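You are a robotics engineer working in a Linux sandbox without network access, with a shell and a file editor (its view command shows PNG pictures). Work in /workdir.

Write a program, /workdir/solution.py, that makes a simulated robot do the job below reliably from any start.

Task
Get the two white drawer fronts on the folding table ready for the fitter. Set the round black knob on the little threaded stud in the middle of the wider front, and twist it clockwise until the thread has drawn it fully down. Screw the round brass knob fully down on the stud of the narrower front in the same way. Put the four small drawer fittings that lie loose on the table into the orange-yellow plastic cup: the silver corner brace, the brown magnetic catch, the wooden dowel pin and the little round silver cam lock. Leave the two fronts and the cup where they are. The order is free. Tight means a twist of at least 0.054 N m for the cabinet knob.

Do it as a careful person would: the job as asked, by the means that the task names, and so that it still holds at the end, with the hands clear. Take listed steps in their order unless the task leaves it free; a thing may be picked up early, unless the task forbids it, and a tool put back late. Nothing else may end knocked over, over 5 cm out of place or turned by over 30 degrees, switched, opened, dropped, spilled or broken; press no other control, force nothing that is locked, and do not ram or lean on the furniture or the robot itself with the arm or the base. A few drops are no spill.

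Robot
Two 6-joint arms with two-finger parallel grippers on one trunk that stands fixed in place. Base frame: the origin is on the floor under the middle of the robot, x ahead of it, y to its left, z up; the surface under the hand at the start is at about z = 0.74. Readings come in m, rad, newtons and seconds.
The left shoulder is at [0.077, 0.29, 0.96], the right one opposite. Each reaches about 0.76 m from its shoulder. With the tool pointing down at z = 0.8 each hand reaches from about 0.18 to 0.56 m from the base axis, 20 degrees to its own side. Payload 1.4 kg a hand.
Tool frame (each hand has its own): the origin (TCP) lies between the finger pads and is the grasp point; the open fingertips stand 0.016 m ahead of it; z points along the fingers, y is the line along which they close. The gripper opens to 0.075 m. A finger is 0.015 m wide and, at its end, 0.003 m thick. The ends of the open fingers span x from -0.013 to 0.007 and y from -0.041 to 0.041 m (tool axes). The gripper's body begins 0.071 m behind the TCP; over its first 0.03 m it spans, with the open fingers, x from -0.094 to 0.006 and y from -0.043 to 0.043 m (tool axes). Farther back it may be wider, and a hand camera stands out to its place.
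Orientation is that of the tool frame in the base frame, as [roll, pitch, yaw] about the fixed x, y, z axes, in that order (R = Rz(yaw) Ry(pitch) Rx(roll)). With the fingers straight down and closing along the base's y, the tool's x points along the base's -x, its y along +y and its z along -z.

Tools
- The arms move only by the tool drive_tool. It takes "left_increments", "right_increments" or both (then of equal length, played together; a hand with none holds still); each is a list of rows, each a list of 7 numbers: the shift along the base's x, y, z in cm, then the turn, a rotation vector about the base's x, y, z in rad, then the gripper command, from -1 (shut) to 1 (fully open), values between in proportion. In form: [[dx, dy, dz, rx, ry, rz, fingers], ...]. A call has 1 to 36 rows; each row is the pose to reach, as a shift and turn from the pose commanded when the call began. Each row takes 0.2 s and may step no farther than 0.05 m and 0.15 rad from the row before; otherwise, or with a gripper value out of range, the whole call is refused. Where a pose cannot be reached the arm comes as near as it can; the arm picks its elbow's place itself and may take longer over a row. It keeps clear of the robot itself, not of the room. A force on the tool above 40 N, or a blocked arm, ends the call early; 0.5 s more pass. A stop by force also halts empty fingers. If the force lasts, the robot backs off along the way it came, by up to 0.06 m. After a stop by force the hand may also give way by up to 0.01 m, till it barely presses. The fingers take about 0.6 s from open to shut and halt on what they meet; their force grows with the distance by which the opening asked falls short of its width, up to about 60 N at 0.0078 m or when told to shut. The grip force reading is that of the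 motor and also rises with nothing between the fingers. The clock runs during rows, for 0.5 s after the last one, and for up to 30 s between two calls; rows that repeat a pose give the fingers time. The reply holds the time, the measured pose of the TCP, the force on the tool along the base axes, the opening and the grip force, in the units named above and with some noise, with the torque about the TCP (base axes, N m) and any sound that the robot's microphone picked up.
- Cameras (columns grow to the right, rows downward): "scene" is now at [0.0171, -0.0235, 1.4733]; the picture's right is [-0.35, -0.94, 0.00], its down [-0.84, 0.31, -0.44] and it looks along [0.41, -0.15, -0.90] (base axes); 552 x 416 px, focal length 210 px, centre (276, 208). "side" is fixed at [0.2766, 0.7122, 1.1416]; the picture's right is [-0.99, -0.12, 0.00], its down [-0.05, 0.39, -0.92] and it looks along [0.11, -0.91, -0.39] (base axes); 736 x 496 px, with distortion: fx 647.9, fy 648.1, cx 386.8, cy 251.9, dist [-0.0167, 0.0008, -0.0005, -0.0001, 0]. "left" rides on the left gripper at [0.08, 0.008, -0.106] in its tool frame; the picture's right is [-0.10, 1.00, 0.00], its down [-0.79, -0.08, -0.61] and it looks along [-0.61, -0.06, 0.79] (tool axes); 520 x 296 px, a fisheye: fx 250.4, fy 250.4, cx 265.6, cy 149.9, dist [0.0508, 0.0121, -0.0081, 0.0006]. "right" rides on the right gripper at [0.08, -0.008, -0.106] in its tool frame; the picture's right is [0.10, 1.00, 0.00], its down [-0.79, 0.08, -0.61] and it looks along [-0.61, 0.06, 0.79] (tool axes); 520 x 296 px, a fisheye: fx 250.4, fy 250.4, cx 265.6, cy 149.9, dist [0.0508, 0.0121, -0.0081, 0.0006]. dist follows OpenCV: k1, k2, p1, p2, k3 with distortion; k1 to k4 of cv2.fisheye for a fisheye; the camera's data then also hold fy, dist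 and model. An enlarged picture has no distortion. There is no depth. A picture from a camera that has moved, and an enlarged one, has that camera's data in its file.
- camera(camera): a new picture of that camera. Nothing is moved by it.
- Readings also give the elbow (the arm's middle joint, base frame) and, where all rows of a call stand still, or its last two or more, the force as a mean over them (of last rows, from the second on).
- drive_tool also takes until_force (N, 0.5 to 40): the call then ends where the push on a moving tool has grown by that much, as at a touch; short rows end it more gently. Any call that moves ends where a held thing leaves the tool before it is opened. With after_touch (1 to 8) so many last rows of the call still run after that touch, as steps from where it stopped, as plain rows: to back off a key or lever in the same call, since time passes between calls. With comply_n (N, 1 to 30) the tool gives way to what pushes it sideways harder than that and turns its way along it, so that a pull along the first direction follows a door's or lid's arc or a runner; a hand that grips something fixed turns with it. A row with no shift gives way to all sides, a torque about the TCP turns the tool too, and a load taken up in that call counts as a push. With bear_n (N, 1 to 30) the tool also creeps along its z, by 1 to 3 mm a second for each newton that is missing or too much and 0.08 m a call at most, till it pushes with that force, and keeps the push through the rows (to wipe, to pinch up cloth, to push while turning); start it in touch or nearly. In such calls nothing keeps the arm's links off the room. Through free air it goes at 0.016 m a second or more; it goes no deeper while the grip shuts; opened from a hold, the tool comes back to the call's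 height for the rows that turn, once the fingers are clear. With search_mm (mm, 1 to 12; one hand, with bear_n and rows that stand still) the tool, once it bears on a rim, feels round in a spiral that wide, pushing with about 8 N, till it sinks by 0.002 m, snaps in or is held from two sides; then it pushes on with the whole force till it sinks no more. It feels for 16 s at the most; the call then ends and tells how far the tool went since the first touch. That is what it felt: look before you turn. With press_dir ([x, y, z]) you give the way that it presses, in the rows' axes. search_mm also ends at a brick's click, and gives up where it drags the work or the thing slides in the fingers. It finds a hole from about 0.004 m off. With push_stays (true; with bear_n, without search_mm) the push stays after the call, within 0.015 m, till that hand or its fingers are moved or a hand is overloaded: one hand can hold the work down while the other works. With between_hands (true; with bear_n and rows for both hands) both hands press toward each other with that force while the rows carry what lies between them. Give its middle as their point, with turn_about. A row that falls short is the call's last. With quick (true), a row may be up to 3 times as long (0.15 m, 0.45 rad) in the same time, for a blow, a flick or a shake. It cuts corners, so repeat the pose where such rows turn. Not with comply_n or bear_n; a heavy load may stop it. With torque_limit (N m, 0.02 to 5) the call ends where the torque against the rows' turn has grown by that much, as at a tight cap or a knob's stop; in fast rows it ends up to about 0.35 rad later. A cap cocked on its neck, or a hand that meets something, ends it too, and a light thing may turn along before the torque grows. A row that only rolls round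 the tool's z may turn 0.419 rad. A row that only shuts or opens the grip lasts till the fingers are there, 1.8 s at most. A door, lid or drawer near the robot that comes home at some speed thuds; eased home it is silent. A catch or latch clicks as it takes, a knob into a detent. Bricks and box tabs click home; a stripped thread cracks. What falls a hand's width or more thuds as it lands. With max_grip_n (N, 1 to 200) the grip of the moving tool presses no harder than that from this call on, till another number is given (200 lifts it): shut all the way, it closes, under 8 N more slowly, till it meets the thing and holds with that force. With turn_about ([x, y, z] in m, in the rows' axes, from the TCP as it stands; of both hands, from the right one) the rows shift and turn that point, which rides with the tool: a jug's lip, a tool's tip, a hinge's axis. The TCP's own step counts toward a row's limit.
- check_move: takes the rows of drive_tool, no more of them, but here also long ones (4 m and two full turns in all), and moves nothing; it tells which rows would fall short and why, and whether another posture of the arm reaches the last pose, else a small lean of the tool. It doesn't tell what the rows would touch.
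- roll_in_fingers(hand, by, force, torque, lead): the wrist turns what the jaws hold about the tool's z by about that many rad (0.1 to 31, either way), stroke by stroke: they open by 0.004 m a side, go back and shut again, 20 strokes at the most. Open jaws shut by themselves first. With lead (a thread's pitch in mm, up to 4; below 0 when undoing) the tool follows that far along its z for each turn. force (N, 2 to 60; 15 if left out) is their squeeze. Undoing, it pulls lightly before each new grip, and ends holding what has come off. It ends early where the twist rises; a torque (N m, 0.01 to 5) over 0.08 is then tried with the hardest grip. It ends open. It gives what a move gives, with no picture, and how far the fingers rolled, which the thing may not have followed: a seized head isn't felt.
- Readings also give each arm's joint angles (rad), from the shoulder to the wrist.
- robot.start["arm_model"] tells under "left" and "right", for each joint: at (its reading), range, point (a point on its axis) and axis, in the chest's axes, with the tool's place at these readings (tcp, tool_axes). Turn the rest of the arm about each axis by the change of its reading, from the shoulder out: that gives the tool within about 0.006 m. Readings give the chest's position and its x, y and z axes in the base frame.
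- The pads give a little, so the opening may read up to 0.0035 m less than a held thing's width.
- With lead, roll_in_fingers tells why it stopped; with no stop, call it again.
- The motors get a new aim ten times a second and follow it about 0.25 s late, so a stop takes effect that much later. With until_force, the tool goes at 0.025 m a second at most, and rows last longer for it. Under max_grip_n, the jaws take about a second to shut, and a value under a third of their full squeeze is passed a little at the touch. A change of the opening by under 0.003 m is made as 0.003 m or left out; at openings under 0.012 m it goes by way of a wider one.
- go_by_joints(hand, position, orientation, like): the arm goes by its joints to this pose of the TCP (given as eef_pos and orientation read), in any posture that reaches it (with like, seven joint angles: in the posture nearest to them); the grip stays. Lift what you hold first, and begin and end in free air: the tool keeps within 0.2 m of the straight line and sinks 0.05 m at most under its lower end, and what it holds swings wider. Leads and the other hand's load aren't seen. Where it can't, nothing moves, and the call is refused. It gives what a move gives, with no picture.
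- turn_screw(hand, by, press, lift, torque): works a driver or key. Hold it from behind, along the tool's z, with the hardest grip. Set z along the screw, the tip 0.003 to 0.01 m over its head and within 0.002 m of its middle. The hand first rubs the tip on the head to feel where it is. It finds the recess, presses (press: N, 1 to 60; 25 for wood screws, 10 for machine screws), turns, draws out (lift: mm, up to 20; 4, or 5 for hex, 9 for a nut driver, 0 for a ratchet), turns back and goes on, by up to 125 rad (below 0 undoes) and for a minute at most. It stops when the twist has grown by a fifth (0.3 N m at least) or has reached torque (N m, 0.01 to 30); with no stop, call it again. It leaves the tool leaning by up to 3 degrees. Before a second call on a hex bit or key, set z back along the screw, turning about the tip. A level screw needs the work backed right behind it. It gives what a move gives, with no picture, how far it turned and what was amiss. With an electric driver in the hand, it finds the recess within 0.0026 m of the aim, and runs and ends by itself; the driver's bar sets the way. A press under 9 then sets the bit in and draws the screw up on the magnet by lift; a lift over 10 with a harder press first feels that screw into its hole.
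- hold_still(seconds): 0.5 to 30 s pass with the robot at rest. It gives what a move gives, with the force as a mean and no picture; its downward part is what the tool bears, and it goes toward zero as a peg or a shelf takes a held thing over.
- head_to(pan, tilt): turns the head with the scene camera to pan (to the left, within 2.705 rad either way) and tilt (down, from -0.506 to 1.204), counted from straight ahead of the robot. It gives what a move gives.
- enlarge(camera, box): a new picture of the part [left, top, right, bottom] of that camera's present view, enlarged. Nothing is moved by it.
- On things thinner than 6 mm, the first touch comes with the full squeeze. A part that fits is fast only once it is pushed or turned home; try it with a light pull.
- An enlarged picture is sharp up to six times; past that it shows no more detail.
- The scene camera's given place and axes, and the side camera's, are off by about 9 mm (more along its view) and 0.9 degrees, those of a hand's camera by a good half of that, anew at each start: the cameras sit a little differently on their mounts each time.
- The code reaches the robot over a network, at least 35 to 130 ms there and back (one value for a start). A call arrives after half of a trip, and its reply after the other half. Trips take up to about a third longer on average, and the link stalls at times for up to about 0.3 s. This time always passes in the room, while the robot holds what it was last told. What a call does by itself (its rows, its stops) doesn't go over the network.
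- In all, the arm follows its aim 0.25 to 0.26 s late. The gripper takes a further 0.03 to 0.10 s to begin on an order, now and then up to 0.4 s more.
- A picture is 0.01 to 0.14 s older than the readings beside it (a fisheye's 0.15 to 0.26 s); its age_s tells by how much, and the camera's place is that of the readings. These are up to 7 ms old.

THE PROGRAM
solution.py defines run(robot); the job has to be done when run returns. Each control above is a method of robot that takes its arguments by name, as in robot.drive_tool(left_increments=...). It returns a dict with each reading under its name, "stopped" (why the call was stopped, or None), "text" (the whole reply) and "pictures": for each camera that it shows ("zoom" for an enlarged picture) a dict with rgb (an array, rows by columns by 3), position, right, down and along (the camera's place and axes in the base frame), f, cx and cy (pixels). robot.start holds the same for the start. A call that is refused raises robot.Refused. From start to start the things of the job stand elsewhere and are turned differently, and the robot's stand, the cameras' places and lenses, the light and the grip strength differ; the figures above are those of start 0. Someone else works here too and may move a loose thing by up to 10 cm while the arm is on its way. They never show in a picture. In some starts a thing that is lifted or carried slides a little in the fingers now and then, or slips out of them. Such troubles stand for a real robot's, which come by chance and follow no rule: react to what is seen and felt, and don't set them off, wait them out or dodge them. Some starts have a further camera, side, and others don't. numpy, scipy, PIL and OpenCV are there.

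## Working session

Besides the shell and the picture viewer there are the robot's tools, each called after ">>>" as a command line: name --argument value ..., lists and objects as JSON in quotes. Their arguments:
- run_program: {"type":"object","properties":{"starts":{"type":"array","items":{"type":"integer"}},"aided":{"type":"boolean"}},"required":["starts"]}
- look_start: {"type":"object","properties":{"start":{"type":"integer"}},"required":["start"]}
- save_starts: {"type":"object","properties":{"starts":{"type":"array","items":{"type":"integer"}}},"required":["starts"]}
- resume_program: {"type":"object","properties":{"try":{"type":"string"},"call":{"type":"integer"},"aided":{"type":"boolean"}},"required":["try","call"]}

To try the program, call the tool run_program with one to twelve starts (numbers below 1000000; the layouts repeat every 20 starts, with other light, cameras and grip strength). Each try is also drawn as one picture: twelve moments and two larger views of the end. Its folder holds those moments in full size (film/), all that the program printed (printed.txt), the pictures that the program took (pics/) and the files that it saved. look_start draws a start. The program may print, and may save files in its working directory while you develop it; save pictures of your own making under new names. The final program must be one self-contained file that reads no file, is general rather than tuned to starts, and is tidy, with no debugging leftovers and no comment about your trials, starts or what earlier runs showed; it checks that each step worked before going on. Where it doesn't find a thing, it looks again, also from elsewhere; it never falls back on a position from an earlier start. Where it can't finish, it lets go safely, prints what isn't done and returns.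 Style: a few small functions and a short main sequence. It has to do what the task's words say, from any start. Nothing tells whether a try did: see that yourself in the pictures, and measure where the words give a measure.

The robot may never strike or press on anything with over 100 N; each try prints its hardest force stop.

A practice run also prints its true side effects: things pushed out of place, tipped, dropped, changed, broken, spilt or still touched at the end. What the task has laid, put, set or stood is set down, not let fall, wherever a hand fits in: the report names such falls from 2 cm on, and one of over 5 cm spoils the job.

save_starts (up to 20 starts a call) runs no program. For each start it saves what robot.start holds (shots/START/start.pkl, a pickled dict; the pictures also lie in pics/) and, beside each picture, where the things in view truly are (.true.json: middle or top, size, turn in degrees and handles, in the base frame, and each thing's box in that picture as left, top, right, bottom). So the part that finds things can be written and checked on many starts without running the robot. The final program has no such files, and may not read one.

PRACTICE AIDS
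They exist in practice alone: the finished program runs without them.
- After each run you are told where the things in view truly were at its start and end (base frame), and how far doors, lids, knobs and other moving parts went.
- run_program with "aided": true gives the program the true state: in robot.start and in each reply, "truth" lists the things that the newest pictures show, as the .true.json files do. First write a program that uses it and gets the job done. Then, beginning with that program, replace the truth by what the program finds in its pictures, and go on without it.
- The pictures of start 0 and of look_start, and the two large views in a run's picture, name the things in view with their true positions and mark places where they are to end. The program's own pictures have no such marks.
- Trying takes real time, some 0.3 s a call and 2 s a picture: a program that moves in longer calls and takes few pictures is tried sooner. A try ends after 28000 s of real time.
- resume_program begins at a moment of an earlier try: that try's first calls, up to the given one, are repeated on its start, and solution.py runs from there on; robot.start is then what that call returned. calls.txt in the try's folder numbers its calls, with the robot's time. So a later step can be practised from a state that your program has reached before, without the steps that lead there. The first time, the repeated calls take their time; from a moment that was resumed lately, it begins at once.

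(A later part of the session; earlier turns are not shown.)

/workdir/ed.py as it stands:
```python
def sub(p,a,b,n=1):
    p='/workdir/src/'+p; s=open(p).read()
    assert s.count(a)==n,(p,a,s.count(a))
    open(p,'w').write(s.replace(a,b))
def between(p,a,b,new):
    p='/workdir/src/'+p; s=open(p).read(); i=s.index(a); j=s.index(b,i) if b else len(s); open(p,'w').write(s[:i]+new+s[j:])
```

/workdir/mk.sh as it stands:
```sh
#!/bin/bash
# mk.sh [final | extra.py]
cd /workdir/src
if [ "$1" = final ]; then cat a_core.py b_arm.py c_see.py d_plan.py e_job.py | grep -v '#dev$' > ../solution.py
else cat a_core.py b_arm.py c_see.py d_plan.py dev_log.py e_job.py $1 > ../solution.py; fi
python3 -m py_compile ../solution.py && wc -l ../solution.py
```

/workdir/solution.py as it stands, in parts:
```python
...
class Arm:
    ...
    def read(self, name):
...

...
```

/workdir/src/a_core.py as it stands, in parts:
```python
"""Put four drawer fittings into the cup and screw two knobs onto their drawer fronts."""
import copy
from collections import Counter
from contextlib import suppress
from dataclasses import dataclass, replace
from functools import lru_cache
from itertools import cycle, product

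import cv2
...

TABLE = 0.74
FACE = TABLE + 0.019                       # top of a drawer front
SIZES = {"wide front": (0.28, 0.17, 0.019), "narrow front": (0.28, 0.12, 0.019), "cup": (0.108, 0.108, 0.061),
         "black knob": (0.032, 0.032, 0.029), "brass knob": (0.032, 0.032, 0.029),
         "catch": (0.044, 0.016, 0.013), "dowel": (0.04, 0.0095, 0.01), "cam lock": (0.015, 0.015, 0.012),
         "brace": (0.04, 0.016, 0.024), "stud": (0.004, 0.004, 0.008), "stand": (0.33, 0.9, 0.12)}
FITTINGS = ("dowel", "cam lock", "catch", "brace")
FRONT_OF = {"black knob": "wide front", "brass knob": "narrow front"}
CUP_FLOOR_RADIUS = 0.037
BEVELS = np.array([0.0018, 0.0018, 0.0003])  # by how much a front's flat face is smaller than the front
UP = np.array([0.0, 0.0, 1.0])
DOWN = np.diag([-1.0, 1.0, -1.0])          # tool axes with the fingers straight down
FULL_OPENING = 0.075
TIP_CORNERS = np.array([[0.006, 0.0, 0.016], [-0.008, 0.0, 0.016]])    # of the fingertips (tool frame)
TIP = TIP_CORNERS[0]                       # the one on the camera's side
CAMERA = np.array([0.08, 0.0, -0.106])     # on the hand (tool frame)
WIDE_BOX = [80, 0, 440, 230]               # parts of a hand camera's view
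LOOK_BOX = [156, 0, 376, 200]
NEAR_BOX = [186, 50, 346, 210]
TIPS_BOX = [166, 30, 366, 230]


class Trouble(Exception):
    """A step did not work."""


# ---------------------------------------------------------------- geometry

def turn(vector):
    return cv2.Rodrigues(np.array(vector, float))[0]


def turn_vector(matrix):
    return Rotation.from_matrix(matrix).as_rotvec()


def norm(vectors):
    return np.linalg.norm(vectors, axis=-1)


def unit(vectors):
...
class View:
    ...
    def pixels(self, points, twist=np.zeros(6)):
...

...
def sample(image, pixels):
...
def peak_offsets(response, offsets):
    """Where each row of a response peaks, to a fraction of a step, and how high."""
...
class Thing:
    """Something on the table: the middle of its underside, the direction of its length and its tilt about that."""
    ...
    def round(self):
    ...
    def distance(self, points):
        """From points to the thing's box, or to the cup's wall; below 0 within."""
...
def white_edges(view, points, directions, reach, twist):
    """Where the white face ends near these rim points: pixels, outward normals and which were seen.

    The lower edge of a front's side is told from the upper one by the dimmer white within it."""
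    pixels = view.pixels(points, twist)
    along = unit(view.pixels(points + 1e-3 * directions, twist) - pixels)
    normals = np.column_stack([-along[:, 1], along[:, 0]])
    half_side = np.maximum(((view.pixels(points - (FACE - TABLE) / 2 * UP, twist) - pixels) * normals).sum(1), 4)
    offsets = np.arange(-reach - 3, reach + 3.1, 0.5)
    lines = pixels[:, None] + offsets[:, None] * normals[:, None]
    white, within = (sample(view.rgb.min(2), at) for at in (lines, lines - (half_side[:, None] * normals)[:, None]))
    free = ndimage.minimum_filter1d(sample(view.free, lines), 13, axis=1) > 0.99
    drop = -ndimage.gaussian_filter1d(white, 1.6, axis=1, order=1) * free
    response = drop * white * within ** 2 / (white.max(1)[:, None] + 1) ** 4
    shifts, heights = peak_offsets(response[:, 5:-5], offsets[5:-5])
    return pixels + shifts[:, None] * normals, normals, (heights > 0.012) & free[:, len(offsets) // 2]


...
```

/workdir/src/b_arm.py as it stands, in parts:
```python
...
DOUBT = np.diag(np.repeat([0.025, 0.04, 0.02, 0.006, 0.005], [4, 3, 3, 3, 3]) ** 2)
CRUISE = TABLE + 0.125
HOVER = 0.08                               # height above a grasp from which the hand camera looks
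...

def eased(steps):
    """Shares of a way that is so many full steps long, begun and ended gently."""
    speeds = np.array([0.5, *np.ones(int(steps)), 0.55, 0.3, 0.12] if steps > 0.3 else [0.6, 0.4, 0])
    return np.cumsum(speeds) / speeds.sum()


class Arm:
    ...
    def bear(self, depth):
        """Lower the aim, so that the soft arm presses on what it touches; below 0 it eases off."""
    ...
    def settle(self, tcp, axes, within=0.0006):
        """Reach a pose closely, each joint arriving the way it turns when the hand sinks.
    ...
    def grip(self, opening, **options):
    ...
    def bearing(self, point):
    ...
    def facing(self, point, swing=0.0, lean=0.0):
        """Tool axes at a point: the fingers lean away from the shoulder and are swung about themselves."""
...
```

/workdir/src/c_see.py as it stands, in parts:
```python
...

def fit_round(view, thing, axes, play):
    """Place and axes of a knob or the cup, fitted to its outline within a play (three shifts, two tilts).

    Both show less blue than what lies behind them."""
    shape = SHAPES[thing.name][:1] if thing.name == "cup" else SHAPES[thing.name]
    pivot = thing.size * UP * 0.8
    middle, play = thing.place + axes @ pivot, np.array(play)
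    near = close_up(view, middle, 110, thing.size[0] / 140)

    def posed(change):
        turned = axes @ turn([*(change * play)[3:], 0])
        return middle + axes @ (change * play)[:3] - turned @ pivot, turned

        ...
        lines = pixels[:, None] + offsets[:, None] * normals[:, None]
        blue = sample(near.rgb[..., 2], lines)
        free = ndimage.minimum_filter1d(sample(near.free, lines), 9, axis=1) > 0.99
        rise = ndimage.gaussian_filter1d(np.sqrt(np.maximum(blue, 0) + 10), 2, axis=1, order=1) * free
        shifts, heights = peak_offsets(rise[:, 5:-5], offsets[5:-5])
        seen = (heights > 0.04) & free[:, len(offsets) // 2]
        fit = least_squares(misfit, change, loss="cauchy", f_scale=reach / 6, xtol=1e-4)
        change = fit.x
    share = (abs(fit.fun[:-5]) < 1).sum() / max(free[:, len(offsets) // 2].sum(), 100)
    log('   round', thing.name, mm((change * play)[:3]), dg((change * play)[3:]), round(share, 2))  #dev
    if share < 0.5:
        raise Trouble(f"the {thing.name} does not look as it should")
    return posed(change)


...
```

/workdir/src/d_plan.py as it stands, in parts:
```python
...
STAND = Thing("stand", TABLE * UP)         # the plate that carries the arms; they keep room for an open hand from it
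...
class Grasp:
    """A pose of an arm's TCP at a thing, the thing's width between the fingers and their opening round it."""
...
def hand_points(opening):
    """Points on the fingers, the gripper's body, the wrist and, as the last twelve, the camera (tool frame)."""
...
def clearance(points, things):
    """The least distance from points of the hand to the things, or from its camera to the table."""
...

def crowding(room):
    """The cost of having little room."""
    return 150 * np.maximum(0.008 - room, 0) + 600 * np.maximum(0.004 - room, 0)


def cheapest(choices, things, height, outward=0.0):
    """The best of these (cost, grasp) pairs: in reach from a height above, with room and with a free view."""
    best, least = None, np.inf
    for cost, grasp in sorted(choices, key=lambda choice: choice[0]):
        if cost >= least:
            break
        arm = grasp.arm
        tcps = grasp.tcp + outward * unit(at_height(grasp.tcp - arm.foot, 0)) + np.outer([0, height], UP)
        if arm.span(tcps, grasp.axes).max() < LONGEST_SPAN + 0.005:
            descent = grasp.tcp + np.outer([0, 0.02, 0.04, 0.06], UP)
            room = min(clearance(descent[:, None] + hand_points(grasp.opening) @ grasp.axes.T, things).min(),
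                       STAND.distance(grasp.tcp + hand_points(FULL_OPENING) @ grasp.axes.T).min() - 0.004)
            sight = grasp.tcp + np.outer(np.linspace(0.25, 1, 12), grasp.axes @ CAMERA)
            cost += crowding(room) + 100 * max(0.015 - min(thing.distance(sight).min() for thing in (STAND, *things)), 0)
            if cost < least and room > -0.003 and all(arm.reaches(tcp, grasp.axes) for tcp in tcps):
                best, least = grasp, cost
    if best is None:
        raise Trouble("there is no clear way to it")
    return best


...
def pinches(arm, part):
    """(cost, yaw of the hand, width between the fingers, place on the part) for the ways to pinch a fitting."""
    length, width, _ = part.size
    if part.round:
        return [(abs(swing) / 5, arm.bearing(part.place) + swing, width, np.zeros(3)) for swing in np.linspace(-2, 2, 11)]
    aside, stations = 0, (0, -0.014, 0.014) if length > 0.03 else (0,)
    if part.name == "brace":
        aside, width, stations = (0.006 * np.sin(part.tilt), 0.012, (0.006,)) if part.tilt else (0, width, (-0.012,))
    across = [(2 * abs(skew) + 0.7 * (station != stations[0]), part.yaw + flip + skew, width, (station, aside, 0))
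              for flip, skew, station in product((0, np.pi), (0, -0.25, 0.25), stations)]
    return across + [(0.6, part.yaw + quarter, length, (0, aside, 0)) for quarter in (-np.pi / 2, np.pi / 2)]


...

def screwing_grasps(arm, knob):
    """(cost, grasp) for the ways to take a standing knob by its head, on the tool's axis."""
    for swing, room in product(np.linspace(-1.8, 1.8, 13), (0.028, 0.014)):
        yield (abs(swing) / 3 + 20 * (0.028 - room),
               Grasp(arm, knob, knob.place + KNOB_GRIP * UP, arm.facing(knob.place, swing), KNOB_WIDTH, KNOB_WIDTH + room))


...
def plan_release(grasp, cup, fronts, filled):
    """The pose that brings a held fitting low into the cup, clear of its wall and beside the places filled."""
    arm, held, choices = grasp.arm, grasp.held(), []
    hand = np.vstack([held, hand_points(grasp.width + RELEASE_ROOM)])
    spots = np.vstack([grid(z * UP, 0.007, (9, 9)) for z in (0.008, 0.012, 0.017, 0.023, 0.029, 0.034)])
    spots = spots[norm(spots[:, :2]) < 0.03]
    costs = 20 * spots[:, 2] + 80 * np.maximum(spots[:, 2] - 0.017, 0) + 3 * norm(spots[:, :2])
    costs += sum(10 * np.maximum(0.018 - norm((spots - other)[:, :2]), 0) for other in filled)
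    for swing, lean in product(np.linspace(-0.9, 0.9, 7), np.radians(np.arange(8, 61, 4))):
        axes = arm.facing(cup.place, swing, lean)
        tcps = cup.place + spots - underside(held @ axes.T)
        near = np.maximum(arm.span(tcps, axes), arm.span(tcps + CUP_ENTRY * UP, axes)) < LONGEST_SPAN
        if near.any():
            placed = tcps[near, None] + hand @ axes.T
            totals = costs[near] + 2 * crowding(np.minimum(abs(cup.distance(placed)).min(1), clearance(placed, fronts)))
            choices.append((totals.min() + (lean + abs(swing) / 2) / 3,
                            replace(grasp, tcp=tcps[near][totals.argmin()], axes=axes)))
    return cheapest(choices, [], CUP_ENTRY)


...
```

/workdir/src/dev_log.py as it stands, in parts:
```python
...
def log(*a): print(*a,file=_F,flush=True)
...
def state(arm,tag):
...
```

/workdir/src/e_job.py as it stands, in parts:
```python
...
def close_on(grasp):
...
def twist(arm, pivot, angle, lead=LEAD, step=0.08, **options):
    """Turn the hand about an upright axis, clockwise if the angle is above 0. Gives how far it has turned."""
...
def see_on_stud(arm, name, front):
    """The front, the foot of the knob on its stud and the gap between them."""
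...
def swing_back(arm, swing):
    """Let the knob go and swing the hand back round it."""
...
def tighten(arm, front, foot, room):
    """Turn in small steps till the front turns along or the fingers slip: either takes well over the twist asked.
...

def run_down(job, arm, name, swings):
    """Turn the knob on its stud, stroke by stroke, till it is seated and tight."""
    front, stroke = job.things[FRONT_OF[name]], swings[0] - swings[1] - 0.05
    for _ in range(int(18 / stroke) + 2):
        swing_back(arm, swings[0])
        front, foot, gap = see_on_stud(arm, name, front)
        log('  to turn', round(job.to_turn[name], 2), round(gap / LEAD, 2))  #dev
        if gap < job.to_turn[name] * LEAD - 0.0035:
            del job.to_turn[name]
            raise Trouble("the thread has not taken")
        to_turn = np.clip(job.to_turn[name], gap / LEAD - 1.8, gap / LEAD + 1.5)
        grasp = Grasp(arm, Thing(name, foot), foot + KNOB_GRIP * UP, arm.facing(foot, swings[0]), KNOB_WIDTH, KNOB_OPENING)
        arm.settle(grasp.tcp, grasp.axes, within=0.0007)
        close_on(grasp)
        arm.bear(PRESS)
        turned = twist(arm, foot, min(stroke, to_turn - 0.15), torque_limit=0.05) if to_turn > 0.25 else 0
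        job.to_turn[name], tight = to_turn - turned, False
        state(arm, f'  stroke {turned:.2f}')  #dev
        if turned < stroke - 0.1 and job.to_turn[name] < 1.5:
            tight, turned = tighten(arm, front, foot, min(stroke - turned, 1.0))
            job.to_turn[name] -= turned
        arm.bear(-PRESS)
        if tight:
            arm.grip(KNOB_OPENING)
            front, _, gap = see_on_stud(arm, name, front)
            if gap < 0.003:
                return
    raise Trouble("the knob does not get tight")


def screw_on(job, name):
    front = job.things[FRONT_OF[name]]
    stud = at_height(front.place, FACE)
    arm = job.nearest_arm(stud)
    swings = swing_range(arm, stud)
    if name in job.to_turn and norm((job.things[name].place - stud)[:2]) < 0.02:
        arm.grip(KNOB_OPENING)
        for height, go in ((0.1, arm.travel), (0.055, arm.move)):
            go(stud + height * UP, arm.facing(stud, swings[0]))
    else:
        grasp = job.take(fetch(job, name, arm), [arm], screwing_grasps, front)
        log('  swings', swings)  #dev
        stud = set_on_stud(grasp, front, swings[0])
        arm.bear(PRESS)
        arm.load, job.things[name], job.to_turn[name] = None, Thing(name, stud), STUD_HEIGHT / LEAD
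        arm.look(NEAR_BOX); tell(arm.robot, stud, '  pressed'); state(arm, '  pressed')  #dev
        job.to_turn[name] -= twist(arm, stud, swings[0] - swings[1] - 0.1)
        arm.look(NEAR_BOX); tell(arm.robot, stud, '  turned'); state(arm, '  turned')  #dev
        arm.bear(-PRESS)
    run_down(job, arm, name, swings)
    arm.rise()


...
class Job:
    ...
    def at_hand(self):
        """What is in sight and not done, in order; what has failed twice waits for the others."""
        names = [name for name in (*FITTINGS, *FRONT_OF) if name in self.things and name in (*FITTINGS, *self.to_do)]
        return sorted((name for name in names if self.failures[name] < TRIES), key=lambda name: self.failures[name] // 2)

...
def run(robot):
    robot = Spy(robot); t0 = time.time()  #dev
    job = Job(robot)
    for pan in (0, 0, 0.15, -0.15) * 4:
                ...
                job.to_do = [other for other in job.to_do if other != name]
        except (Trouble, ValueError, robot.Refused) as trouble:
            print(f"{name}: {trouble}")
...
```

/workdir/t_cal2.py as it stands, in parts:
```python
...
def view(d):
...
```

```bash
cd /workdir && cp -r src src_old9 && python3 - <<'E'
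from ed import *
# ---- behaviour
sub('d_plan.py','''    costs = 20 * spots[:, 2] + 80 * np.maximum(spots[:, 2] - 0.017, 0) + 3 * norm(spots[:, :2])
''','''    heap = 0.008 + 0.003 * len(filled)
    costs = 20 * abs(spots[:, 2] - heap) + 80 * np.maximum(spots[:, 2] - 0.017, 0) + 3 * norm(spots[:, :2])
''')
sub('e_job.py','except (Trouble, ValueError, robot.Refused) as trouble:','except (Trouble, ValueError, cv2.error, robot.Refused) as trouble:')

# ---- header and constants
between('a_core.py','"""Put four','import copy','''"""Put four drawer fittings into the cup and screw two knobs onto their drawer fronts.

The head camera finds the things by their outlines. Each arm learns the errors of its readings from the edges of the
two fronts, and guides every grasp and release by its own camera. A knob is stood on its stud and turned down stroke
by stroke till it is seen to be seated and is tight. After a step that fails, the hands withdraw and the table is
surveyed anew. Lengths are in m and angles in rad, in the base frame unless said otherwise.
"""
''')
between('a_core.py','TABLE = 0.74','class Trouble','''TABLE = 0.74
FACE = TABLE + 0.019                       # top of a drawer front
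UP = np.array([0.0, 0.0, 1.0])
DOWN = np.diag([-1.0, 1.0, -1.0])          # tool axes with the fingers straight down

# The things
FITTINGS = ("dowel", "cam lock", "catch", "brace")
FRONT_OF = {"black knob": "wide front", "brass knob": "narrow front"}
SIZES = {"wide front": (0.28, 0.17, 0.019), "narrow front": (0.28, 0.12, 0.019), "cup": (0.108, 0.108, 0.061),
         "black knob": (0.032, 0.032, 0.029), "brass knob": (0.032, 0.032, 0.029),
         "catch": (0.044, 0.016, 0.013), "dowel": (0.04, 0.0095, 0.01), "cam lock": (0.015, 0.015, 0.012),
         "brace": (0.04, 0.016, 0.024), "stud": (0.004, 0.004, 0.008), "stand": (0.33, 0.9, 0.12)}
BEVELS = np.array([0.0018, 0.0018, 0.0003])    # by how much a front's flat face is smaller than the front
CUP_FLOOR_RADIUS = 0.037
KNOB_WIDTH, STUD_HEIGHT = SIZES["black knob"][0], SIZES["stud"][2]
LEAD = 0.004 / (2 * np.pi)                 # the thread draws a knob down by this for each radian
LOOSE = (0.015, 0.1)                       # the play (m, rad) of a front that may have been pushed

# The hand (tool frame), and parts of its camera's view
FULL_OPENING = 0.075
TIP_CORNERS = np.array([[0.006, 0.0, 0.016], [-0.008, 0.0, 0.016]])    # of the fingertips
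TIP = TIP_CORNERS[0]                       # the one on the camera's side
CAMERA = np.array([0.08, 0.0, -0.106])
WIDE_BOX, LOOK_BOX = [80, 0, 440, 230], [156, 0, 376, 200]
NEAR_BOX, TIPS_BOX = [186, 50, 346, 210], [166, 30, 366, 230]

# The work
TRIES = 6                                  # for each thing
CRUISE = TABLE + 0.125                     # the TCP's height on its way from place to place
HOVER = 0.08                               # height above a grasp from which the hand camera looks
CUP_ENTRY = 0.07                           # height above a release from which the hand sinks into the cup
LEANS = (-0.7, 0.9)                        # within these the gripper and its camera stay clear of the table
GRIP_FORCE = 25
RELEASE_ROOM = 0.01                        # the fingers open by this in the cup
KNOB_GRIP = 0.03                           # the TCP above the foot of a held knob
KNOB_OPENING = 0.052                       # between two strokes
PRESS = 0.004                              # lowering the aim by this presses with about 2 N
FINE_TURN = 0.06                           # a step in tightening
SLIP_TORQUE, MOST_TORQUE = 0.26, 0.45      # as read, with the wrist's friction: the fingers slip; turn no harder


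''')
between('b_arm.py','CRUISE = TABLE','def eased','''LONGEST_SPAN = 0.508                       # from the shoulder to the wrist's first joint


''')

# ---- long lines and long functions
sub('d_plan.py','''            descent = grasp.tcp + np.outer([0, 0.02, 0.04, 0.06], UP)
            room = min(clearance(descent[:, None] + hand_points(grasp.opening) @ grasp.axes.T, things).min(),
                       STAND.distance(grasp.tcp + hand_points(FULL_OPENING) @ grasp.axes.T).min() - 0.004)
            sight = grasp.tcp + np.outer(np.linspace(0.25, 1, 12), grasp.axes @ CAMERA)
            cost += crowding(room) + 100 * max(0.015 - min(thing.distance(sight).min() for thing in (STAND, *things)), 0)
''','''            room = hand_room(grasp, things)
            cost += crowding(room) + 100 * max(0.015 - sight_room(grasp, things), 0)
''')
sub('d_plan.py','''def crowding(room):''','''def hand_room(grasp, things):
    """How near the hand comes to anything on its way down to a grasp."""
    descent = grasp.tcp + np.outer([0, 0.02, 0.04, 0.06], UP)
    return min(clearance(descent[:, None] + hand_points(grasp.opening) @ grasp.axes.T, things).min(),
               STAND.distance(grasp.tcp + hand_points(FULL_OPENING) @ grasp.axes.T).min() - 0.004)


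def sight_room(grasp, things):
    """How near anything comes to the line from the hand camera to the TCP."""
    line = grasp.tcp + np.outer(np.linspace(0.25, 1, 12), grasp.axes @ CAMERA)
    return min(thing.distance(line).min() for thing in (STAND, *things))


def crowding(room):''')
sub('d_plan.py','''        return [(abs(swing) / 5, arm.bearing(part.place) + swing, width, np.zeros(3)) for swing in np.linspace(-2, 2, 11)]''',
'''        return [(abs(swing) / 5, arm.bearing(part.place) + swing, width, (0, 0, 0)) for swing in np.linspace(-2, 2, 11)]''')
sub('d_plan.py','''def screwing_grasps(arm, knob):
    """(cost, grasp) for the ways to take a standing knob by its head, on the tool's axis."""
    for swing, room in product(np.linspace(-1.8, 1.8, 13), (0.028, 0.014)):
        yield (abs(swing) / 3 + 20 * (0.028 - room),
               Grasp(arm, knob, knob.place + KNOB_GRIP * UP, arm.facing(knob.place, swing), KNOB_WIDTH, KNOB_WIDTH + room))
''','''def upright_grasp(arm, knob, swing, opening):
    return Grasp(arm, knob, knob.place + KNOB_GRIP * UP, arm.facing(knob.place, swing), KNOB_WIDTH, opening)


def screwing_grasps(arm, knob):
    """(cost, grasp) for the ways to take a standing knob by its head, on the tool's axis."""
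    for swing, room in product(np.linspace(-1.8, 1.8, 13), (0.028, 0.014)):
        yield abs(swing) / 3 + 20 * (0.028 - room), upright_grasp(arm, knob, swing, KNOB_WIDTH + room)
''')
sub('e_job.py','''        return sorted((name for name in names if self.failures[name] < TRIES), key=lambda name: self.failures[name] // 2)''',
'''        names = [name for name in names if self.failures[name] < TRIES]
        return sorted(names, key=lambda name: self.failures[name] // 2)''')
between('e_job.py','def run_down','def screw_on','''def stroke_on(grasp, front, to_turn, stroke):
    """Grip the knob and turn it by a stroke at most, the last bit finely. Gives whether it is tight, and the turn."""
    arm, foot, tight = grasp.arm, grasp.thing.place, False
    arm.settle(grasp.tcp, grasp.axes, within=0.0007)
    close_on(grasp)
    arm.bear(PRESS)
    turned = twist(arm, foot, min(stroke, to_turn - 0.15), torque_limit=0.05) if to_turn > 0.25 else 0
    state(arm, f'  stroke {turned:.2f}')  #dev
    if turned < stroke - 0.1 and to_turn - turned < 1.5:
        tight, more = tighten(arm, front, foot, min(stroke - turned, 1.0))
        turned += more
    arm.bear(-PRESS)
    return tight, turned


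def run_down(job, arm, name, swings):
    """Turn the knob on its stud, stroke by stroke, till it is tight and is seen to be seated."""
    front, stroke = job.things[FRONT_OF[name]], swings[0] - swings[1] - 0.05
    for _ in range(int(18 / stroke) + 2):
        swing_back(arm, swings[0])
        front, foot, gap = see_on_stud(arm, name, front)
        log('  to turn', round(job.to_turn[name], 2), round(gap / LEAD, 2))  #dev
        if gap < job.to_turn[name] * LEAD - 0.0035:
            del job.to_turn[name]
            raise Trouble("the thread has not taken")
        to_turn = np.clip(job.to_turn[name], gap / LEAD - 1.8, gap / LEAD + 1.5)
        grasp = upright_grasp(arm, Thing(name, foot), swings[0], KNOB_OPENING)
        tight, turned = stroke_on(grasp, front, to_turn, stroke)
        job.to_turn[name] = to_turn - turned
        if tight:
            arm.grip(KNOB_OPENING)
            front, _, gap = see_on_stud(arm, name, front)
            if gap < 0.003:
                return
    raise Trouble("the knob does not get tight")


''')
sub('c_see.py','''def fit_round(view, thing, axes, play):
    """Place and axes of a knob or the cup, fitted to its outline within a play (three shifts, two tilts).

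    Both show less blue than what lies behind them."""
''','''def blue_edges(view, pixels, normals, reach):
    """How far along their normals from these pixels the blue rises most, where that was seen and where it could be."""
    offsets = np.arange(-reach - 3, reach + 3.1, 0.5)
    lines = pixels[:, None] + offsets[:, None] * normals[:, None]
    blue = sample(view.rgb[..., 2], lines)
    free = ndimage.minimum_filter1d(sample(view.free, lines), 9, axis=1) > 0.99
    rise = ndimage.gaussian_filter1d(np.sqrt(np.maximum(blue, 0) + 10), 2, axis=1, order=1) * free
    shifts, heights = peak_offsets(rise[:, 5:-5], offsets[5:-5])
    in_sight = free[:, len(offsets) // 2]
    return shifts, (heights > 0.04) & in_sight, in_sight


def fit_round(view, thing, axes, play):
    """Place and axes of a knob or the cup, fitted to its outline within a play (three shifts, two tilts).

    Both show less blue than what lies behind them."""
''')
sub('c_see.py','''        offsets = np.arange(-reach - 3, reach + 3.1, 0.5)
        lines = pixels[:, None] + offsets[:, None] * normals[:, None]
        blue = sample(near.rgb[..., 2], lines)
        free = ndimage.minimum_filter1d(sample(near.free, lines), 9, axis=1) > 0.99
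        rise = ndimage.gaussian_filter1d(np.sqrt(np.maximum(blue, 0) + 10), 2, axis=1, order=1) * free
        shifts, heights = peak_offsets(rise[:, 5:-5], offsets[5:-5])
        seen = (heights > 0.04) & free[:, len(offsets) // 2]
''','''        shifts, seen, in_sight = blue_edges(near, pixels, normals, reach)
''')
sub('c_see.py','max(free[:, len(offsets) // 2].sum(), 100)','max(in_sight.sum(), 100)')
E
./mk.sh final && awk 'length>120{print FILENAME": "FNR": "length}' solution.py; sed -n '/^# -* the steps/,$p' solution.py
```

```text
1421 ../solution.py
# ---------------------------------------------------------------- the steps

def calibrate(arm, fronts):
    """Learn the arm's errors from views of both fronts, and the first time the camera's mount.

    The first views differ from one time to the next, in case something has spoilt them."""
    front, other = sorted(fronts, key=lambda front: norm(front.place - arm.foot))
    middle = at_height(front.place, FACE)
    short = middle + 0.14 * at_height(arm.foot - middle, 0)
    arm.doubt, variation = DOUBT, next(arm.variations)
    arm.grip(FULL_OPENING)
    arm.travel(short + 0.16 * UP, arm.facing(middle, 0.4 * variation, 0.25))
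    arm.learn_errors(front, most_surprise=18)
    if not arm.knows_mount:
        across = front.yaw + np.pi / 2 + np.pi * np.round((arm.bearing(middle) - front.yaw) / np.pi - 0.5)
        axes = turn(across * UP) @ DOWN
        arm.move(middle - axes @ [-0.04, 0.03 * variation, 0.055], axes)
        arm.learn_mount()
        arm.doubt = DOUBT
    for height, swing, lean in ((0.11, 0.8, 0), (0.11, -0.8, 0), (0.1, 0, 0), (0.16, 0, 0.45)):
        arm.travel(short + height * UP, arm.facing(middle, swing, lean))
        arm.learn_errors(front, reach=24)
    arm.overlook(other.place)
    arm.learn_errors(other, (0.003, 0.03))
    arm.trusted, arm.knows_mount, arm.calibrated = arm.errors, True, True


def touch_down(arm, tcp, axes, deepest):
    """Sink to a pose and on till the hand is held up. Gives how far above the pose that is."""
    for depth in np.arange(0.001, deepest, 0.003):
        arm.move(tcp - depth * UP, axes, stride=0.003)
        height = arm.pose()[0][2] - tcp[2]
        if height + depth > 0.0017:
            arm.bear(0.002 - height - depth)
            return height
    raise Trouble("the hand has touched nothing")


def holds(grasp):
    return grasp.width - 0.005 < grasp.arm.read("width") < grasp.width + 0.002


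def check_held(grasp):
    if not holds(grasp):
        raise Trouble("it is not in the fingers")


def close_on(grasp):
    grasp.arm.grip(0, max_grip_n=GRIP_FORCE)
    check_held(grasp)


def let_go(arm, room):
    arm.load = None
    arm.grip(min(arm.read("width") + room, FULL_OPENING))


def pick_low(grasp):
    """Take a thing with the fingertips on what it lies on."""
    arm = grasp.arm
    arm.grip(grasp.opening)
    for height, go in ((HOVER, arm.travel), (0.03, arm.move)):
        go(grasp.tcp + height * UP, grasp.axes)
        view = arm.look(LOOK_BOX)
        grasp.adjust_to(spot(view, grasp.thing))
    arm.settle(grasp.tcp + 0.016 * UP, grasp.axes, within=0.0015)
    height = touch_down(arm, grasp.tcp, grasp.axes, 0.016)
    if height > 0.014:
        raise Trouble("the fingertips do not get down beside it")
    sight = grasp.thing.middle - view.place
    grasp.adjust_to(replace(grasp.thing, place=grasp.thing.place + sight * height / sight[2]))
    if norm(grasp.tcp - arm.pose()[0]) > 0.0035:
        arm.move(grasp.tcp + 0.008 * UP, grasp.axes)
        touch_down(arm, grasp.tcp, grasp.axes, 0.008)
    close_on(grasp)


def set_down(grasp):
    """Put what the hand holds down at a pose, and let it go."""
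    arm = grasp.arm
    arm.rise()
    arm.travel(grasp.tcp + HOVER * UP, grasp.axes)
    arm.move(grasp.tcp + 0.025 * UP, grasp.axes)
    touch_down(arm, grasp.tcp, grasp.axes, 0.016)
    let_go(arm, 0.016)
    arm.move(grasp.tcp + 0.04 * UP, grasp.axes)
    arm.rise()


def lower(arm, z):
    """Sink in short steps to a height, or till the hand or its load rests on something."""
    height, stalls = arm.pose()[0][2] - z, 0
    while stalls < 5 and height > 0.002 + 0.005 * stalls:
        arm.bear(0.004)
        before, height = height, arm.pose()[0][2] - z
        stalls = stalls + 1 if before - height < 0.001 else 0


def put_in_cup(job, name):
    cup = job.things["cup"]
    grasp = job.take(job.look_at(name), job.arms, fitting_grasps, cup)
    arm = grasp.arm
    release = plan_release(grasp, cup, job.fronts, job.filled)
    back = 0.1 * max(np.arccos(-release.axes[2, 2]) - 0.3, 0) * unit(arm.foot - release.tcp)
    arm.travel(arm.above(release.tcp + back, release.axes), release.axes)
    view = arm.look()
    check_held(grasp)
    place, _ = fit_round(view, spot(view, cup, 0.04, 0.25), np.eye(3), (0.01, 0.01, 0.006, 0, 0))
    if abs(place[2] - TABLE) > 0.016:
        raise Trouble("the cup is not where it was")
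    release = plan_release(grasp, Thing("cup", place), job.fronts, job.filled)
    arm.move(release.tcp + CUP_ENTRY * UP, release.axes)
    arm.settle(release.tcp + 0.045 * UP, release.axes, within=0.002)
    lower(arm, release.tcp[2])
    put = arm.pose()[0] + underside(grasp.held() @ release.axes.T) - place
    if put[2] > 0.042:
        raise Trouble("the hand does not get into the cup")
    let_go(arm, RELEASE_ROOM)
    job.filled.append(put)
    arm.move(release.tcp + CUP_ENTRY * UP, release.axes)
    arm.rise()
    del job.things[name]


def see_knob(arm, knob, reach=0.006):
    """A standing knob just under the hand."""
    view = arm.look(NEAR_BOX)
    foot, _ = fit_round(view, spot(view, knob, reach), np.eye(3), (0.005, 0.005, 0.004, 0.008, 0.008))
    if foot[2] < knob.place[2] - 0.011:
        raise Trouble("it does not stand on its foot")
    return Thing(knob.name, foot)


def pick_knob(grasp):
    """Take a standing knob by its head, on the tool's axis."""
    arm = grasp.arm
    arm.grip(grasp.opening)
    arm.travel(grasp.tcp + HOVER * UP, grasp.axes)
    grasp.adjust_to(spot(arm.look(LOOK_BOX), grasp.thing))
    arm.move(grasp.tcp + 0.02 * UP, grasp.axes)
    grasp.adjust_to(see_knob(arm, grasp.thing))
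    arm.settle(grasp.tcp, grasp.axes)
    grasp.adjust_to(see_knob(arm, grasp.thing))
    if norm((grasp.tcp - arm.pose()[0]) * [1, 1, 0.4]) > 0.0012:
        arm.settle(grasp.tcp, grasp.axes)
    close_on(grasp)


def fetch(job, name, screwer):
    """The knob, standing handy for the screwing arm.

    One that has fallen over, is too far, or was tried in vain close by the stand is first stood on its front."""
    front = job.things[FRONT_OF[name]]
    for arms in (job.arms, *[[screwer]] * 5):
        knob = job.look_at(name)
        hemmed_in = job.failures[name] and STAND.outside(knob.place) < 0.075
        if not knob.tilt and not hemmed_in and norm((knob.place - screwer.foot)[:2]) < 0.475:
            return knob
        grasp = job.take(knob, arms, fetching_grasps, front)
        grasp.arm.overlook(front.place)
        landing = plan_landing(grasp, grasp.arm.learn_errors(front, LOOSE), screwer, job.things)
        check_held(grasp)
        set_down(landing)
        job.things[name] = landing.thing
    raise Trouble("it does not get to stand")


def twist(arm, pivot, angle, lead=LEAD, step=0.08, **options):
    """Turn the hand about an upright axis, clockwise if the angle is above 0. Gives how far it has turned."""
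    tcp, axes = arm.pose()
    angles = angle * np.append(np.linspace(0, 1, int(abs(angle) / step) + 2)[1:], 1)
    arm.follow(arm.path_through([(pivot + turn(-a * UP) @ (tcp - pivot) - a * lead * UP, turn(-a * UP) @ axes)
                                 for a in angles]), **options)
    short = turn_vector(arm.pose()[1] @ axes.T @ turn(angle * UP))[2]
    return angle - (short if short > -1 else short + 2 * np.pi)


def held_knob(grasp, view):
    """The foot and the upright axis of the knob in the fingers."""
    check_held(grasp)
    tcp, axes = grasp.arm.pose()
    knob = spot(view, Thing(grasp.thing.name, tcp + axes @ [0, 0, KNOB_GRIP]), 0.007)
    foot, knob_axes = fit_round(view, knob, axes @ DOWN, (0.004, 0.002, 0.004, 0.015, 0.1))
    return foot, knob_axes[:, 2]


def set_on_stud(grasp, front, swing):
    """Stand the held knob upright on its stud. Gives the stud's place."""
    arm, above = grasp.arm, at_height(front.place, FACE + 0.075)
    arm.travel(above, arm.facing(above, swing))
    stud = arm.learn_errors(front, LOOSE).place + front.size * UP
    arm.settle(stud + 0.062 * UP, arm.facing(stud, swing), within=0.001)
    view = arm.look(NEAR_BOX)
    stud = spot(view, Thing("stud", stud), 0.004, 0.2).place
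    foot, upright = held_knob(grasp, view)
    for _ in range(5):
        tcp, axes = arm.pose()
        righting = turn(np.cross(upright, UP))
        tcp, axes = stud + STUD_HEIGHT * UP + righting @ (tcp - foot), righting @ axes
        arm.settle(tcp + 0.005 * UP, axes, within=0.0005)
        foot, upright = held_knob(grasp, arm.look(NEAR_BOX))
        if norm((foot - stud)[:2]) < 0.0015:
            touch_down(arm, tcp, axes, 0.008)
            check_held(grasp)
            return stud
    raise Trouble("the knob does not stay over the stud")


def see_on_stud(arm, name, front):
    """The front, the foot of the knob on its stud and the gap between them."""
    front = arm.learn_errors(front, LOOSE)
    foot = see_knob(arm, Thing(name, at_height(front.place, FACE + STUD_HEIGHT / 2)), 0.012).place
    gap = foot[2] - front.place[2] - front.size[2]
    return Thing(front.name, at_height(foot, TABLE), front.yaw), foot, gap


def swing_back(arm, swing):
    """Let the knob go and swing the hand back round it."""
    arm.grip(KNOB_OPENING)
    tcp, axes = arm.pose()
    back = arm.facing(tcp).T @ axes
    twist(arm, tcp, np.arctan2(-back[1, 0], back[0, 0]) - swing, lead=0, step=0.12)


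def tighten(arm, front, foot, room):
    """Turn in small steps till the front turns along or the fingers slip: either takes well over the twist asked.

    Gives whether the knob is tight, and how far the hand has turned."""
    before, turned, torques = arm.learn_errors(front, LOOSE).yaw, 0.0, [0.0] * 8
    for _ in range(int(room / FINE_TURN)):
        turned += twist(arm, foot, FINE_TURN)
        along = before - arm.learn_errors(front, LOOSE).yaw
        torques.append(arm.read("wrist_torque")[2])
        if along > (0.022 if torques[-1] > 0.18 else 0.04) or torques[-1] > MOST_TORQUE:
            return True, turned
    return np.median(torques[-8:]) > SLIP_TORQUE, turned


def stroke_on(grasp, front, to_turn, stroke):
    """Grip the knob and turn it by a stroke at most, the last bit finely. Gives whether it is tight, and the turn."""
    arm, foot, tight = grasp.arm, grasp.thing.place, False
    arm.settle(grasp.tcp, grasp.axes, within=0.0007)
    close_on(grasp)
    arm.bear(PRESS)
    turned = twist(arm, foot, min(stroke, to_turn - 0.15), torque_limit=0.05) if to_turn > 0.25 else 0
    if turned < stroke - 0.1 and to_turn - turned < 1.5:
        tight, more = tighten(arm, front, foot, min(stroke - turned, 1.0))
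        turned += more
    arm.bear(-PRESS)
    return tight, turned


def run_down(job, arm, name, swings):
    """Turn the knob on its stud, stroke by stroke, till it is tight and is seen to be seated."""
    front, stroke = job.things[FRONT_OF[name]], swings[0] - swings[1] - 0.05
    for _ in range(int(18 / stroke) + 2):
        swing_back(arm, swings[0])
        front, foot, gap = see_on_stud(arm, name, front)
        if gap < job.to_turn[name] * LEAD - 0.0035:
            del job.to_turn[name]
            raise Trouble("the thread has not taken")
        to_turn = np.clip(job.to_turn[name], gap / LEAD - 1.8, gap / LEAD + 1.5)
        grasp = upright_grasp(arm, Thing(name, foot), swings[0], KNOB_OPENING)
        tight, turned = stroke_on(grasp, front, to_turn, stroke)
        job.to_turn[name] = to_turn - turned
        if tight:
            arm.grip(KNOB_OPENING)
            front, _, gap = see_on_stud(arm, name, front)
            if gap < 0.003:
                return
    raise Trouble("the knob does not get tight")


def screw_on(job, name):
    front = job.things[FRONT_OF[name]]
    stud = at_height(front.place, FACE)
    arm = job.nearest_arm(stud)
    swings = swing_range(arm, stud)
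    if name in job.to_turn and norm((job.things[name].place - stud)[:2]) < 0.02:
        arm.grip(KNOB_OPENING)
        for height, go in ((0.1, arm.travel), (0.055, arm.move)):
            go(stud + height * UP, arm.facing(stud, swings[0]))
    else:
        grasp = job.take(fetch(job, name, arm), [arm], screwing_grasps, front)
        stud = set_on_stud(grasp, front, swings[0])
        arm.bear(PRESS)
        arm.load, job.things[name], job.to_turn[name] = None, Thing(name, stud), STUD_HEIGHT / LEAD
        job.to_turn[name] -= twist(arm, stud, swings[0] - swings[1] - 0.1)
        arm.bear(-PRESS)
    run_down(job, arm, name, swings)
    arm.rise()


def withdraw(arm):
    """Put back what the hand still holds, open it and take it out of the way."""
    with suppress(Trouble, arm.robot.Refused):
        if arm.load and holds(arm.load):
            set_down(arm.load)
    arm.errors, arm.calibrated = arm.trusted, False
    with suppress(Trouble, arm.robot.Refused):
        let_go(arm, 0.016)
        arm.park()


class Job:
    """What is known of the table, and what is left to do."""

    def __init__(self, robot):
        self.robot, self.arms = robot, [Arm(robot, "left"), Arm(robot, "right")]
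        self.to_do, self.failures = [*FITTINGS, *FRONT_OF], Counter()
        self.things, self.fronts, self.first_views = {}, [], []
        self.lifted, self.missed = [], []  # things as they lay when they were taken, or tried in vain
        self.filled = []                   # where in the cup fittings were put
        self.to_turn = {}                  # for each knob on its stud, how far it should still turn

    def at_hand(self):
        """What is in sight and not done, in order; what has failed twice waits for the others."""
        names = [name for name in (*FITTINGS, *FRONT_OF) if name in self.things and name in (*FITTINGS, *self.to_do)]
        names = [name for name in names if self.failures[name] < TRIES]
        return sorted(names, key=lambda name: self.failures[name] // 2)

    def missing(self):
        return [name for name in self.to_do if name not in self.things and self.failures[name] < TRIES]

    def ready(self, arm):
        """Get the other arm out of the way, and this one calibrated."""
        for other in self.arms:
            if other is not arm:
                other.park()
        if not arm.calibrated:
            calibrate(arm, self.fronts)
        return arm

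    def nearest_arm(self, place):
        return self.ready(min(self.arms, key=lambda arm: norm(place - arm.foot)))

    def look_at(self, name):
        """A thing as last seen or, if it has been handled and so may have fallen, as a hand camera shows it now."""
        thing = self.things[name]
        if not self.failures[name] and all(other.name != name for other in self.lifted):
            return thing
        arm = self.nearest_arm(thing.place)
        arm.overlook(thing.place, CRUISE)
        view = mute_fronts(arm.look(LOOK_BOX), self.fronts)
        if in_cup(view, thing, self.things["cup"]):
            return thing
        found = [pair for tilt in postures(name) for pair in candidates([view], name, [thing.place], 0.04, 1, tilt)]
        score, seen = max(found, key=lambda pair: pair[0], default=(0, thing))
        if score < 0.33:
            self.missed.append(thing)
            raise Trouble("it is not where it was")
        if score > 0.55:
            self.missed = [other for other in self.missed if other.name != name]
        return resting(view, seen, self.fronts)

    def take(self, thing, arms, grasps, goal):
        """Pick a thing up, with the arm and the grasp that best take it to a goal. Gives the grasp."""
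        grasp = plan_grasp(arms, grasps, thing, goal.place, self.things)
        if not grasp.arm.calibrated:
            self.ready(grasp.arm)
            return self.take(thing, arms, grasps, goal)
        self.ready(grasp.arm)
        self.missed.append(thing)
        (pick_knob if grasps is screwing_grasps else pick_low)(grasp)
        self.lifted.append(self.missed.pop())
        grasp.arm.load = grasp
        grasp.arm.rise()
        check_held(grasp)
        return grasp

    def doubt(self, thing):
        """What tells against a match: it was tried in vain, or it was there before the real thing was moved."""
        def here(others):
            return [other for other in others if other.name == thing.name and norm(other.place - thing.place) < 0.03]

        moved = thing.tilt or any(other.name == thing.name for other in self.lifted)
        if moved and not here(self.lifted + self.missed):
            return max(refine(self.first_views, thing, 0.008, yaw_step(thing))[0] - 0.3, 0)
        return 0.12 * len(here(self.missed))

    def search(self, views, names, spots):
        """Add the named things that these views show to the known ones, the clearest first."""
        found = []
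        for name in names:
            may_have_fallen = name in self.to_do and self.failures[name]
            for tilt in postures(name) if may_have_fallen else [0]:
                for score, thing in candidates(views, name, spots, 0.05, 8, tilt):
                    view = best_view(views, thing.place)
                    thing = resting(view, thing, self.fronts)
                    near = any(norm((thing.place - arm.foot)[:2]) < 0.72 for arm in self.arms)
                    if name == "cup" or near and not in_cup(view, thing, self.things["cup"]):
                        found.append((score - self.doubt(thing), thing))
        for score, thing in sorted(found, key=lambda pair: -pair[0]):
            least = 0.42 - 0.035 * min(self.failures[thing.name], 2)
            least = least if thing.name in self.to_do else SURE_SCORES.get(thing.name, 0.42)
            if score > least and all(other.distance(thing.middle) > 0.004 for other in self.things.values()):
                self.things.setdefault(thing.name, thing)

    def survey(self, pan):
        """Find with the head camera what is on the table, and so also that the fittings done have left it."""
        for arm in self.arms:
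            arm.park()
        self.fronts, tiles, middle = head_views(self.robot, pan)
        self.things, self.first_views = {front.name: front for front in self.fronts}, self.first_views or tiles
        spots = grid(middle, 0.09, (7, 9))
        self.search(tiles, ["cup"], spots)
        if "cup" not in self.things:
            raise Trouble("the cup is not in sight")
        self.search(tiles, [*FITTINGS, *FRONT_OF], spots)
        for name in self.to_turn:
            self.things.setdefault(name, Thing(name, at_height(self.things[FRONT_OF[name]].place, FACE)))

    def look_closer(self):
        """Look for what is missing with the hand cameras: where it was last taken, round the cup and the fronts.

        What is not found so is to be looked at once more where it was last tried."""
        lost = {thing.name: thing for thing in self.lifted if thing.name in self.missing()}
        for thing, arm in product((*lost.values(), self.things["cup"], *self.fronts), self.arms):
            if self.missing() and abs(arm.bearing(thing.place)) < 1.1:
                self.ready(arm).overlook(thing.place)
                view = mute_fronts(arm.look(), self.fronts)
                self.search([view], self.missing(), grid(thing.place, 0.09, (5, 5)))
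        self.things.update({thing.name: thing for thing in self.missed if thing.name in self.missing()})
        self.failures.update(self.missing())


def run(robot):
    job = Job(robot)
    for pan in (0, 0, 0.15, -0.15) * 4:
        name = "survey"
        try:
            job.survey(pan)
            job.look_closer()
            if not job.at_hand() and not job.missing():
                break
            for name in job.at_hand():
                (put_in_cup if name in FITTINGS else screw_on)(job, name)
                job.to_do = [other for other in job.to_do if other != name]
        except (Trouble, ValueError, cv2.error, robot.Refused) as trouble:
            print(f"{name}: {trouble}")
            job.failures[name] += 1
            for arm in job.arms:
                withdraw(arm)
    for arm in job.arms:
        withdraw(arm)
    print(f"Not done: {', '.join(job.to_do)}." if job.to_do else "Done.")
```

```bash
cd /workdir && python3 - <<'E'
from ed import *
between('e_job.py','def stroke_on','def screw_on','''def stroke_on(job, grasp, front, stroke):
    """Grip the knob and turn it by a stroke at most, the last bit finely. Gives whether it is tight."""
    arm, name, foot, tight = grasp.arm, grasp.thing.name, grasp.thing.place, False
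    arm.settle(grasp.tcp, grasp.axes, within=0.0007)
    close_on(grasp)
    arm.bear(PRESS)
    coarse = min(stroke, job.to_turn[name] - 0.15)
    turned = twist(arm, foot, coarse, torque_limit=0.05) if coarse > 0.1 else 0
    job.to_turn[name] -= turned
    state(arm, f'  stroke {turned:.2f}')  #dev
    if turned < stroke - 0.1 and job.to_turn[name] < 1.5:
        tight, turned = tighten(arm, front, foot, min(stroke - turned, 1.0))
        job.to_turn[name] -= turned
    arm.bear(-PRESS)
    return tight


def run_down(job, arm, name, swings):
    """Turn the knob on its stud, stroke by stroke, till it is tight and is seen to be seated."""
    front, stroke = job.things[FRONT_OF[name]], swings[0] - swings[1] - 0.05
    for _ in range(int(18 / stroke) + 2):
        swing_back(arm, swings[0])
        front, foot, gap = see_on_stud(arm, name, front)
        log('  to turn', round(job.to_turn[name], 2), round(gap / LEAD, 2))  #dev
        if gap < job.to_turn[name] * LEAD - 0.0035:
            del job.to_turn[name]
            raise Trouble("the thread has not taken")
        job.to_turn[name] = np.clip(job.to_turn[name], gap / LEAD - 1.8, gap / LEAD + 1.5)
        if stroke_on(job, upright_grasp(arm, Thing(name, foot), swings[0], KNOB_OPENING), front, stroke):
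            arm.grip(KNOB_OPENING)
            front, _, gap = see_on_stud(arm, name, front)
            if gap < 0.003:
                return
    raise Trouble("the knob does not get tight")


''')
E
./mk.sh final && python3 - <<'E'
import ast,builtins,symtable
s=open('/workdir/solution.py').read()
g={}; exec(compile(s,'solution','exec'),g)
def walk(t):
    for x in t.get_symbols():
        if x.is_global() and x.is_referenced() and x.get_name() not in g and not hasattr(builtins,x.get_name()): print('undefined',t.get_name(),x.get_name())
    for c in t.get_children(): walk(c)
walk(symtable.symtable(s,'s','exec')); print(max(map(len,s.split('\n'))))
E
sed -n 1,75p solution.py; cp solution.py /tmp/final_a.py
```

```text
1420 ../solution.py
undefined top name
120
"""Put four drawer fittings into the cup and screw two knobs onto their drawer fronts.

The head camera finds the things by their outlines. Each arm learns the errors of its readings from the edges of the
two fronts, and guides every grasp and release by its own camera. A knob is stood on its stud and turned down stroke
by stroke till it is seen to be seated and is tight. After a step that fails, the hands withdraw and the table is
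surveyed anew. Lengths are in m and angles in rad, in the base frame unless said otherwise.
"""
import copy
from collections import Counter
from contextlib import suppress
from dataclasses import dataclass, replace
from functools import lru_cache
from itertools import cycle, product

import cv2
import numpy as np
from scipy import ndimage
from scipy.optimize import least_squares
from scipy.spatial.transform import Rotation

TABLE = 0.74
FACE = TABLE + 0.019                       # top of a drawer front
UP = np.array([0.0, 0.0, 1.0])
DOWN = np.diag([-1.0, 1.0, -1.0])          # tool axes with the fingers straight down

# The things
FITTINGS = ("dowel", "cam lock", "catch", "brace")
FRONT_OF = {"black knob": "wide front", "brass knob": "narrow front"}
SIZES = {"wide front": (0.28, 0.17, 0.019), "narrow front": (0.28, 0.12, 0.019), "cup": (0.108, 0.108, 0.061),
         "black knob": (0.032, 0.032, 0.029), "brass knob": (0.032, 0.032, 0.029),
         "catch": (0.044, 0.016, 0.013), "dowel": (0.04, 0.0095, 0.01), "cam lock": (0.015, 0.015, 0.012),
         "brace": (0.04, 0.016, 0.024), "stud": (0.004, 0.004, 0.008), "stand": (0.33, 0.9, 0.12)}
BEVELS = np.array([0.0018, 0.0018, 0.0003])    # by how much a front's flat face is smaller than the front
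CUP_FLOOR_RADIUS = 0.037
KNOB_WIDTH, STUD_HEIGHT = SIZES["black knob"][0], SIZES["stud"][2]
LEAD = 0.004 / (2 * np.pi)                 # the thread draws a knob down by this for each radian
LOOSE = (0.015, 0.1)                       # the play (m, rad) of a front that may have been pushed

# The hand (tool frame), and parts of its camera's view
FULL_OPENING = 0.075
TIP_CORNERS = np.array([[0.006, 0.0, 0.016], [-0.008, 0.0, 0.016]])    # of the fingertips
TIP = TIP_CORNERS[0]                       # the one on the camera's side
CAMERA = np.array([0.08, 0.0, -0.106])
WIDE_BOX, LOOK_BOX = [80, 0, 440, 230], [156, 0, 376, 200]
NEAR_BOX, TIPS_BOX = [186, 50, 346, 210], [166, 30, 366, 230]

# The work
TRIES = 6                                  # for each thing
CRUISE = TABLE + 0.125                     # the TCP's height on its way from place to place
HOVER = 0.08                               # height above a grasp from which the hand camera looks
CUP_ENTRY = 0.07                           # height above a release from which the hand sinks into the cup
LEANS = (-0.7, 0.9)                        # within these the gripper and its camera stay clear of the table
GRIP_FORCE = 25
RELEASE_ROOM = 0.01                        # the fingers open by this in the cup
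KNOB_GRIP = 0.03                           # the TCP above the foot of a held knob
KNOB_OPENING = 0.052                       # between two strokes
PRESS = 0.004                              # lowering the aim by this presses with about 2 N
FINE_TURN = 0.06                           # a step in tightening
SLIP_TORQUE, MOST_TORQUE = 0.26, 0.45      # as read, with the wrist's friction: the fingers slip; turn no harder


class Trouble(Exception):
    """A step did not work."""


# ---------------------------------------------------------------- geometry

def turn(vector):
    return cv2.Rodrigues(np.array(vector, float))[0]


def turn_vector(matrix):
    return Rotation.from_matrix(matrix).as_rotvec()
```

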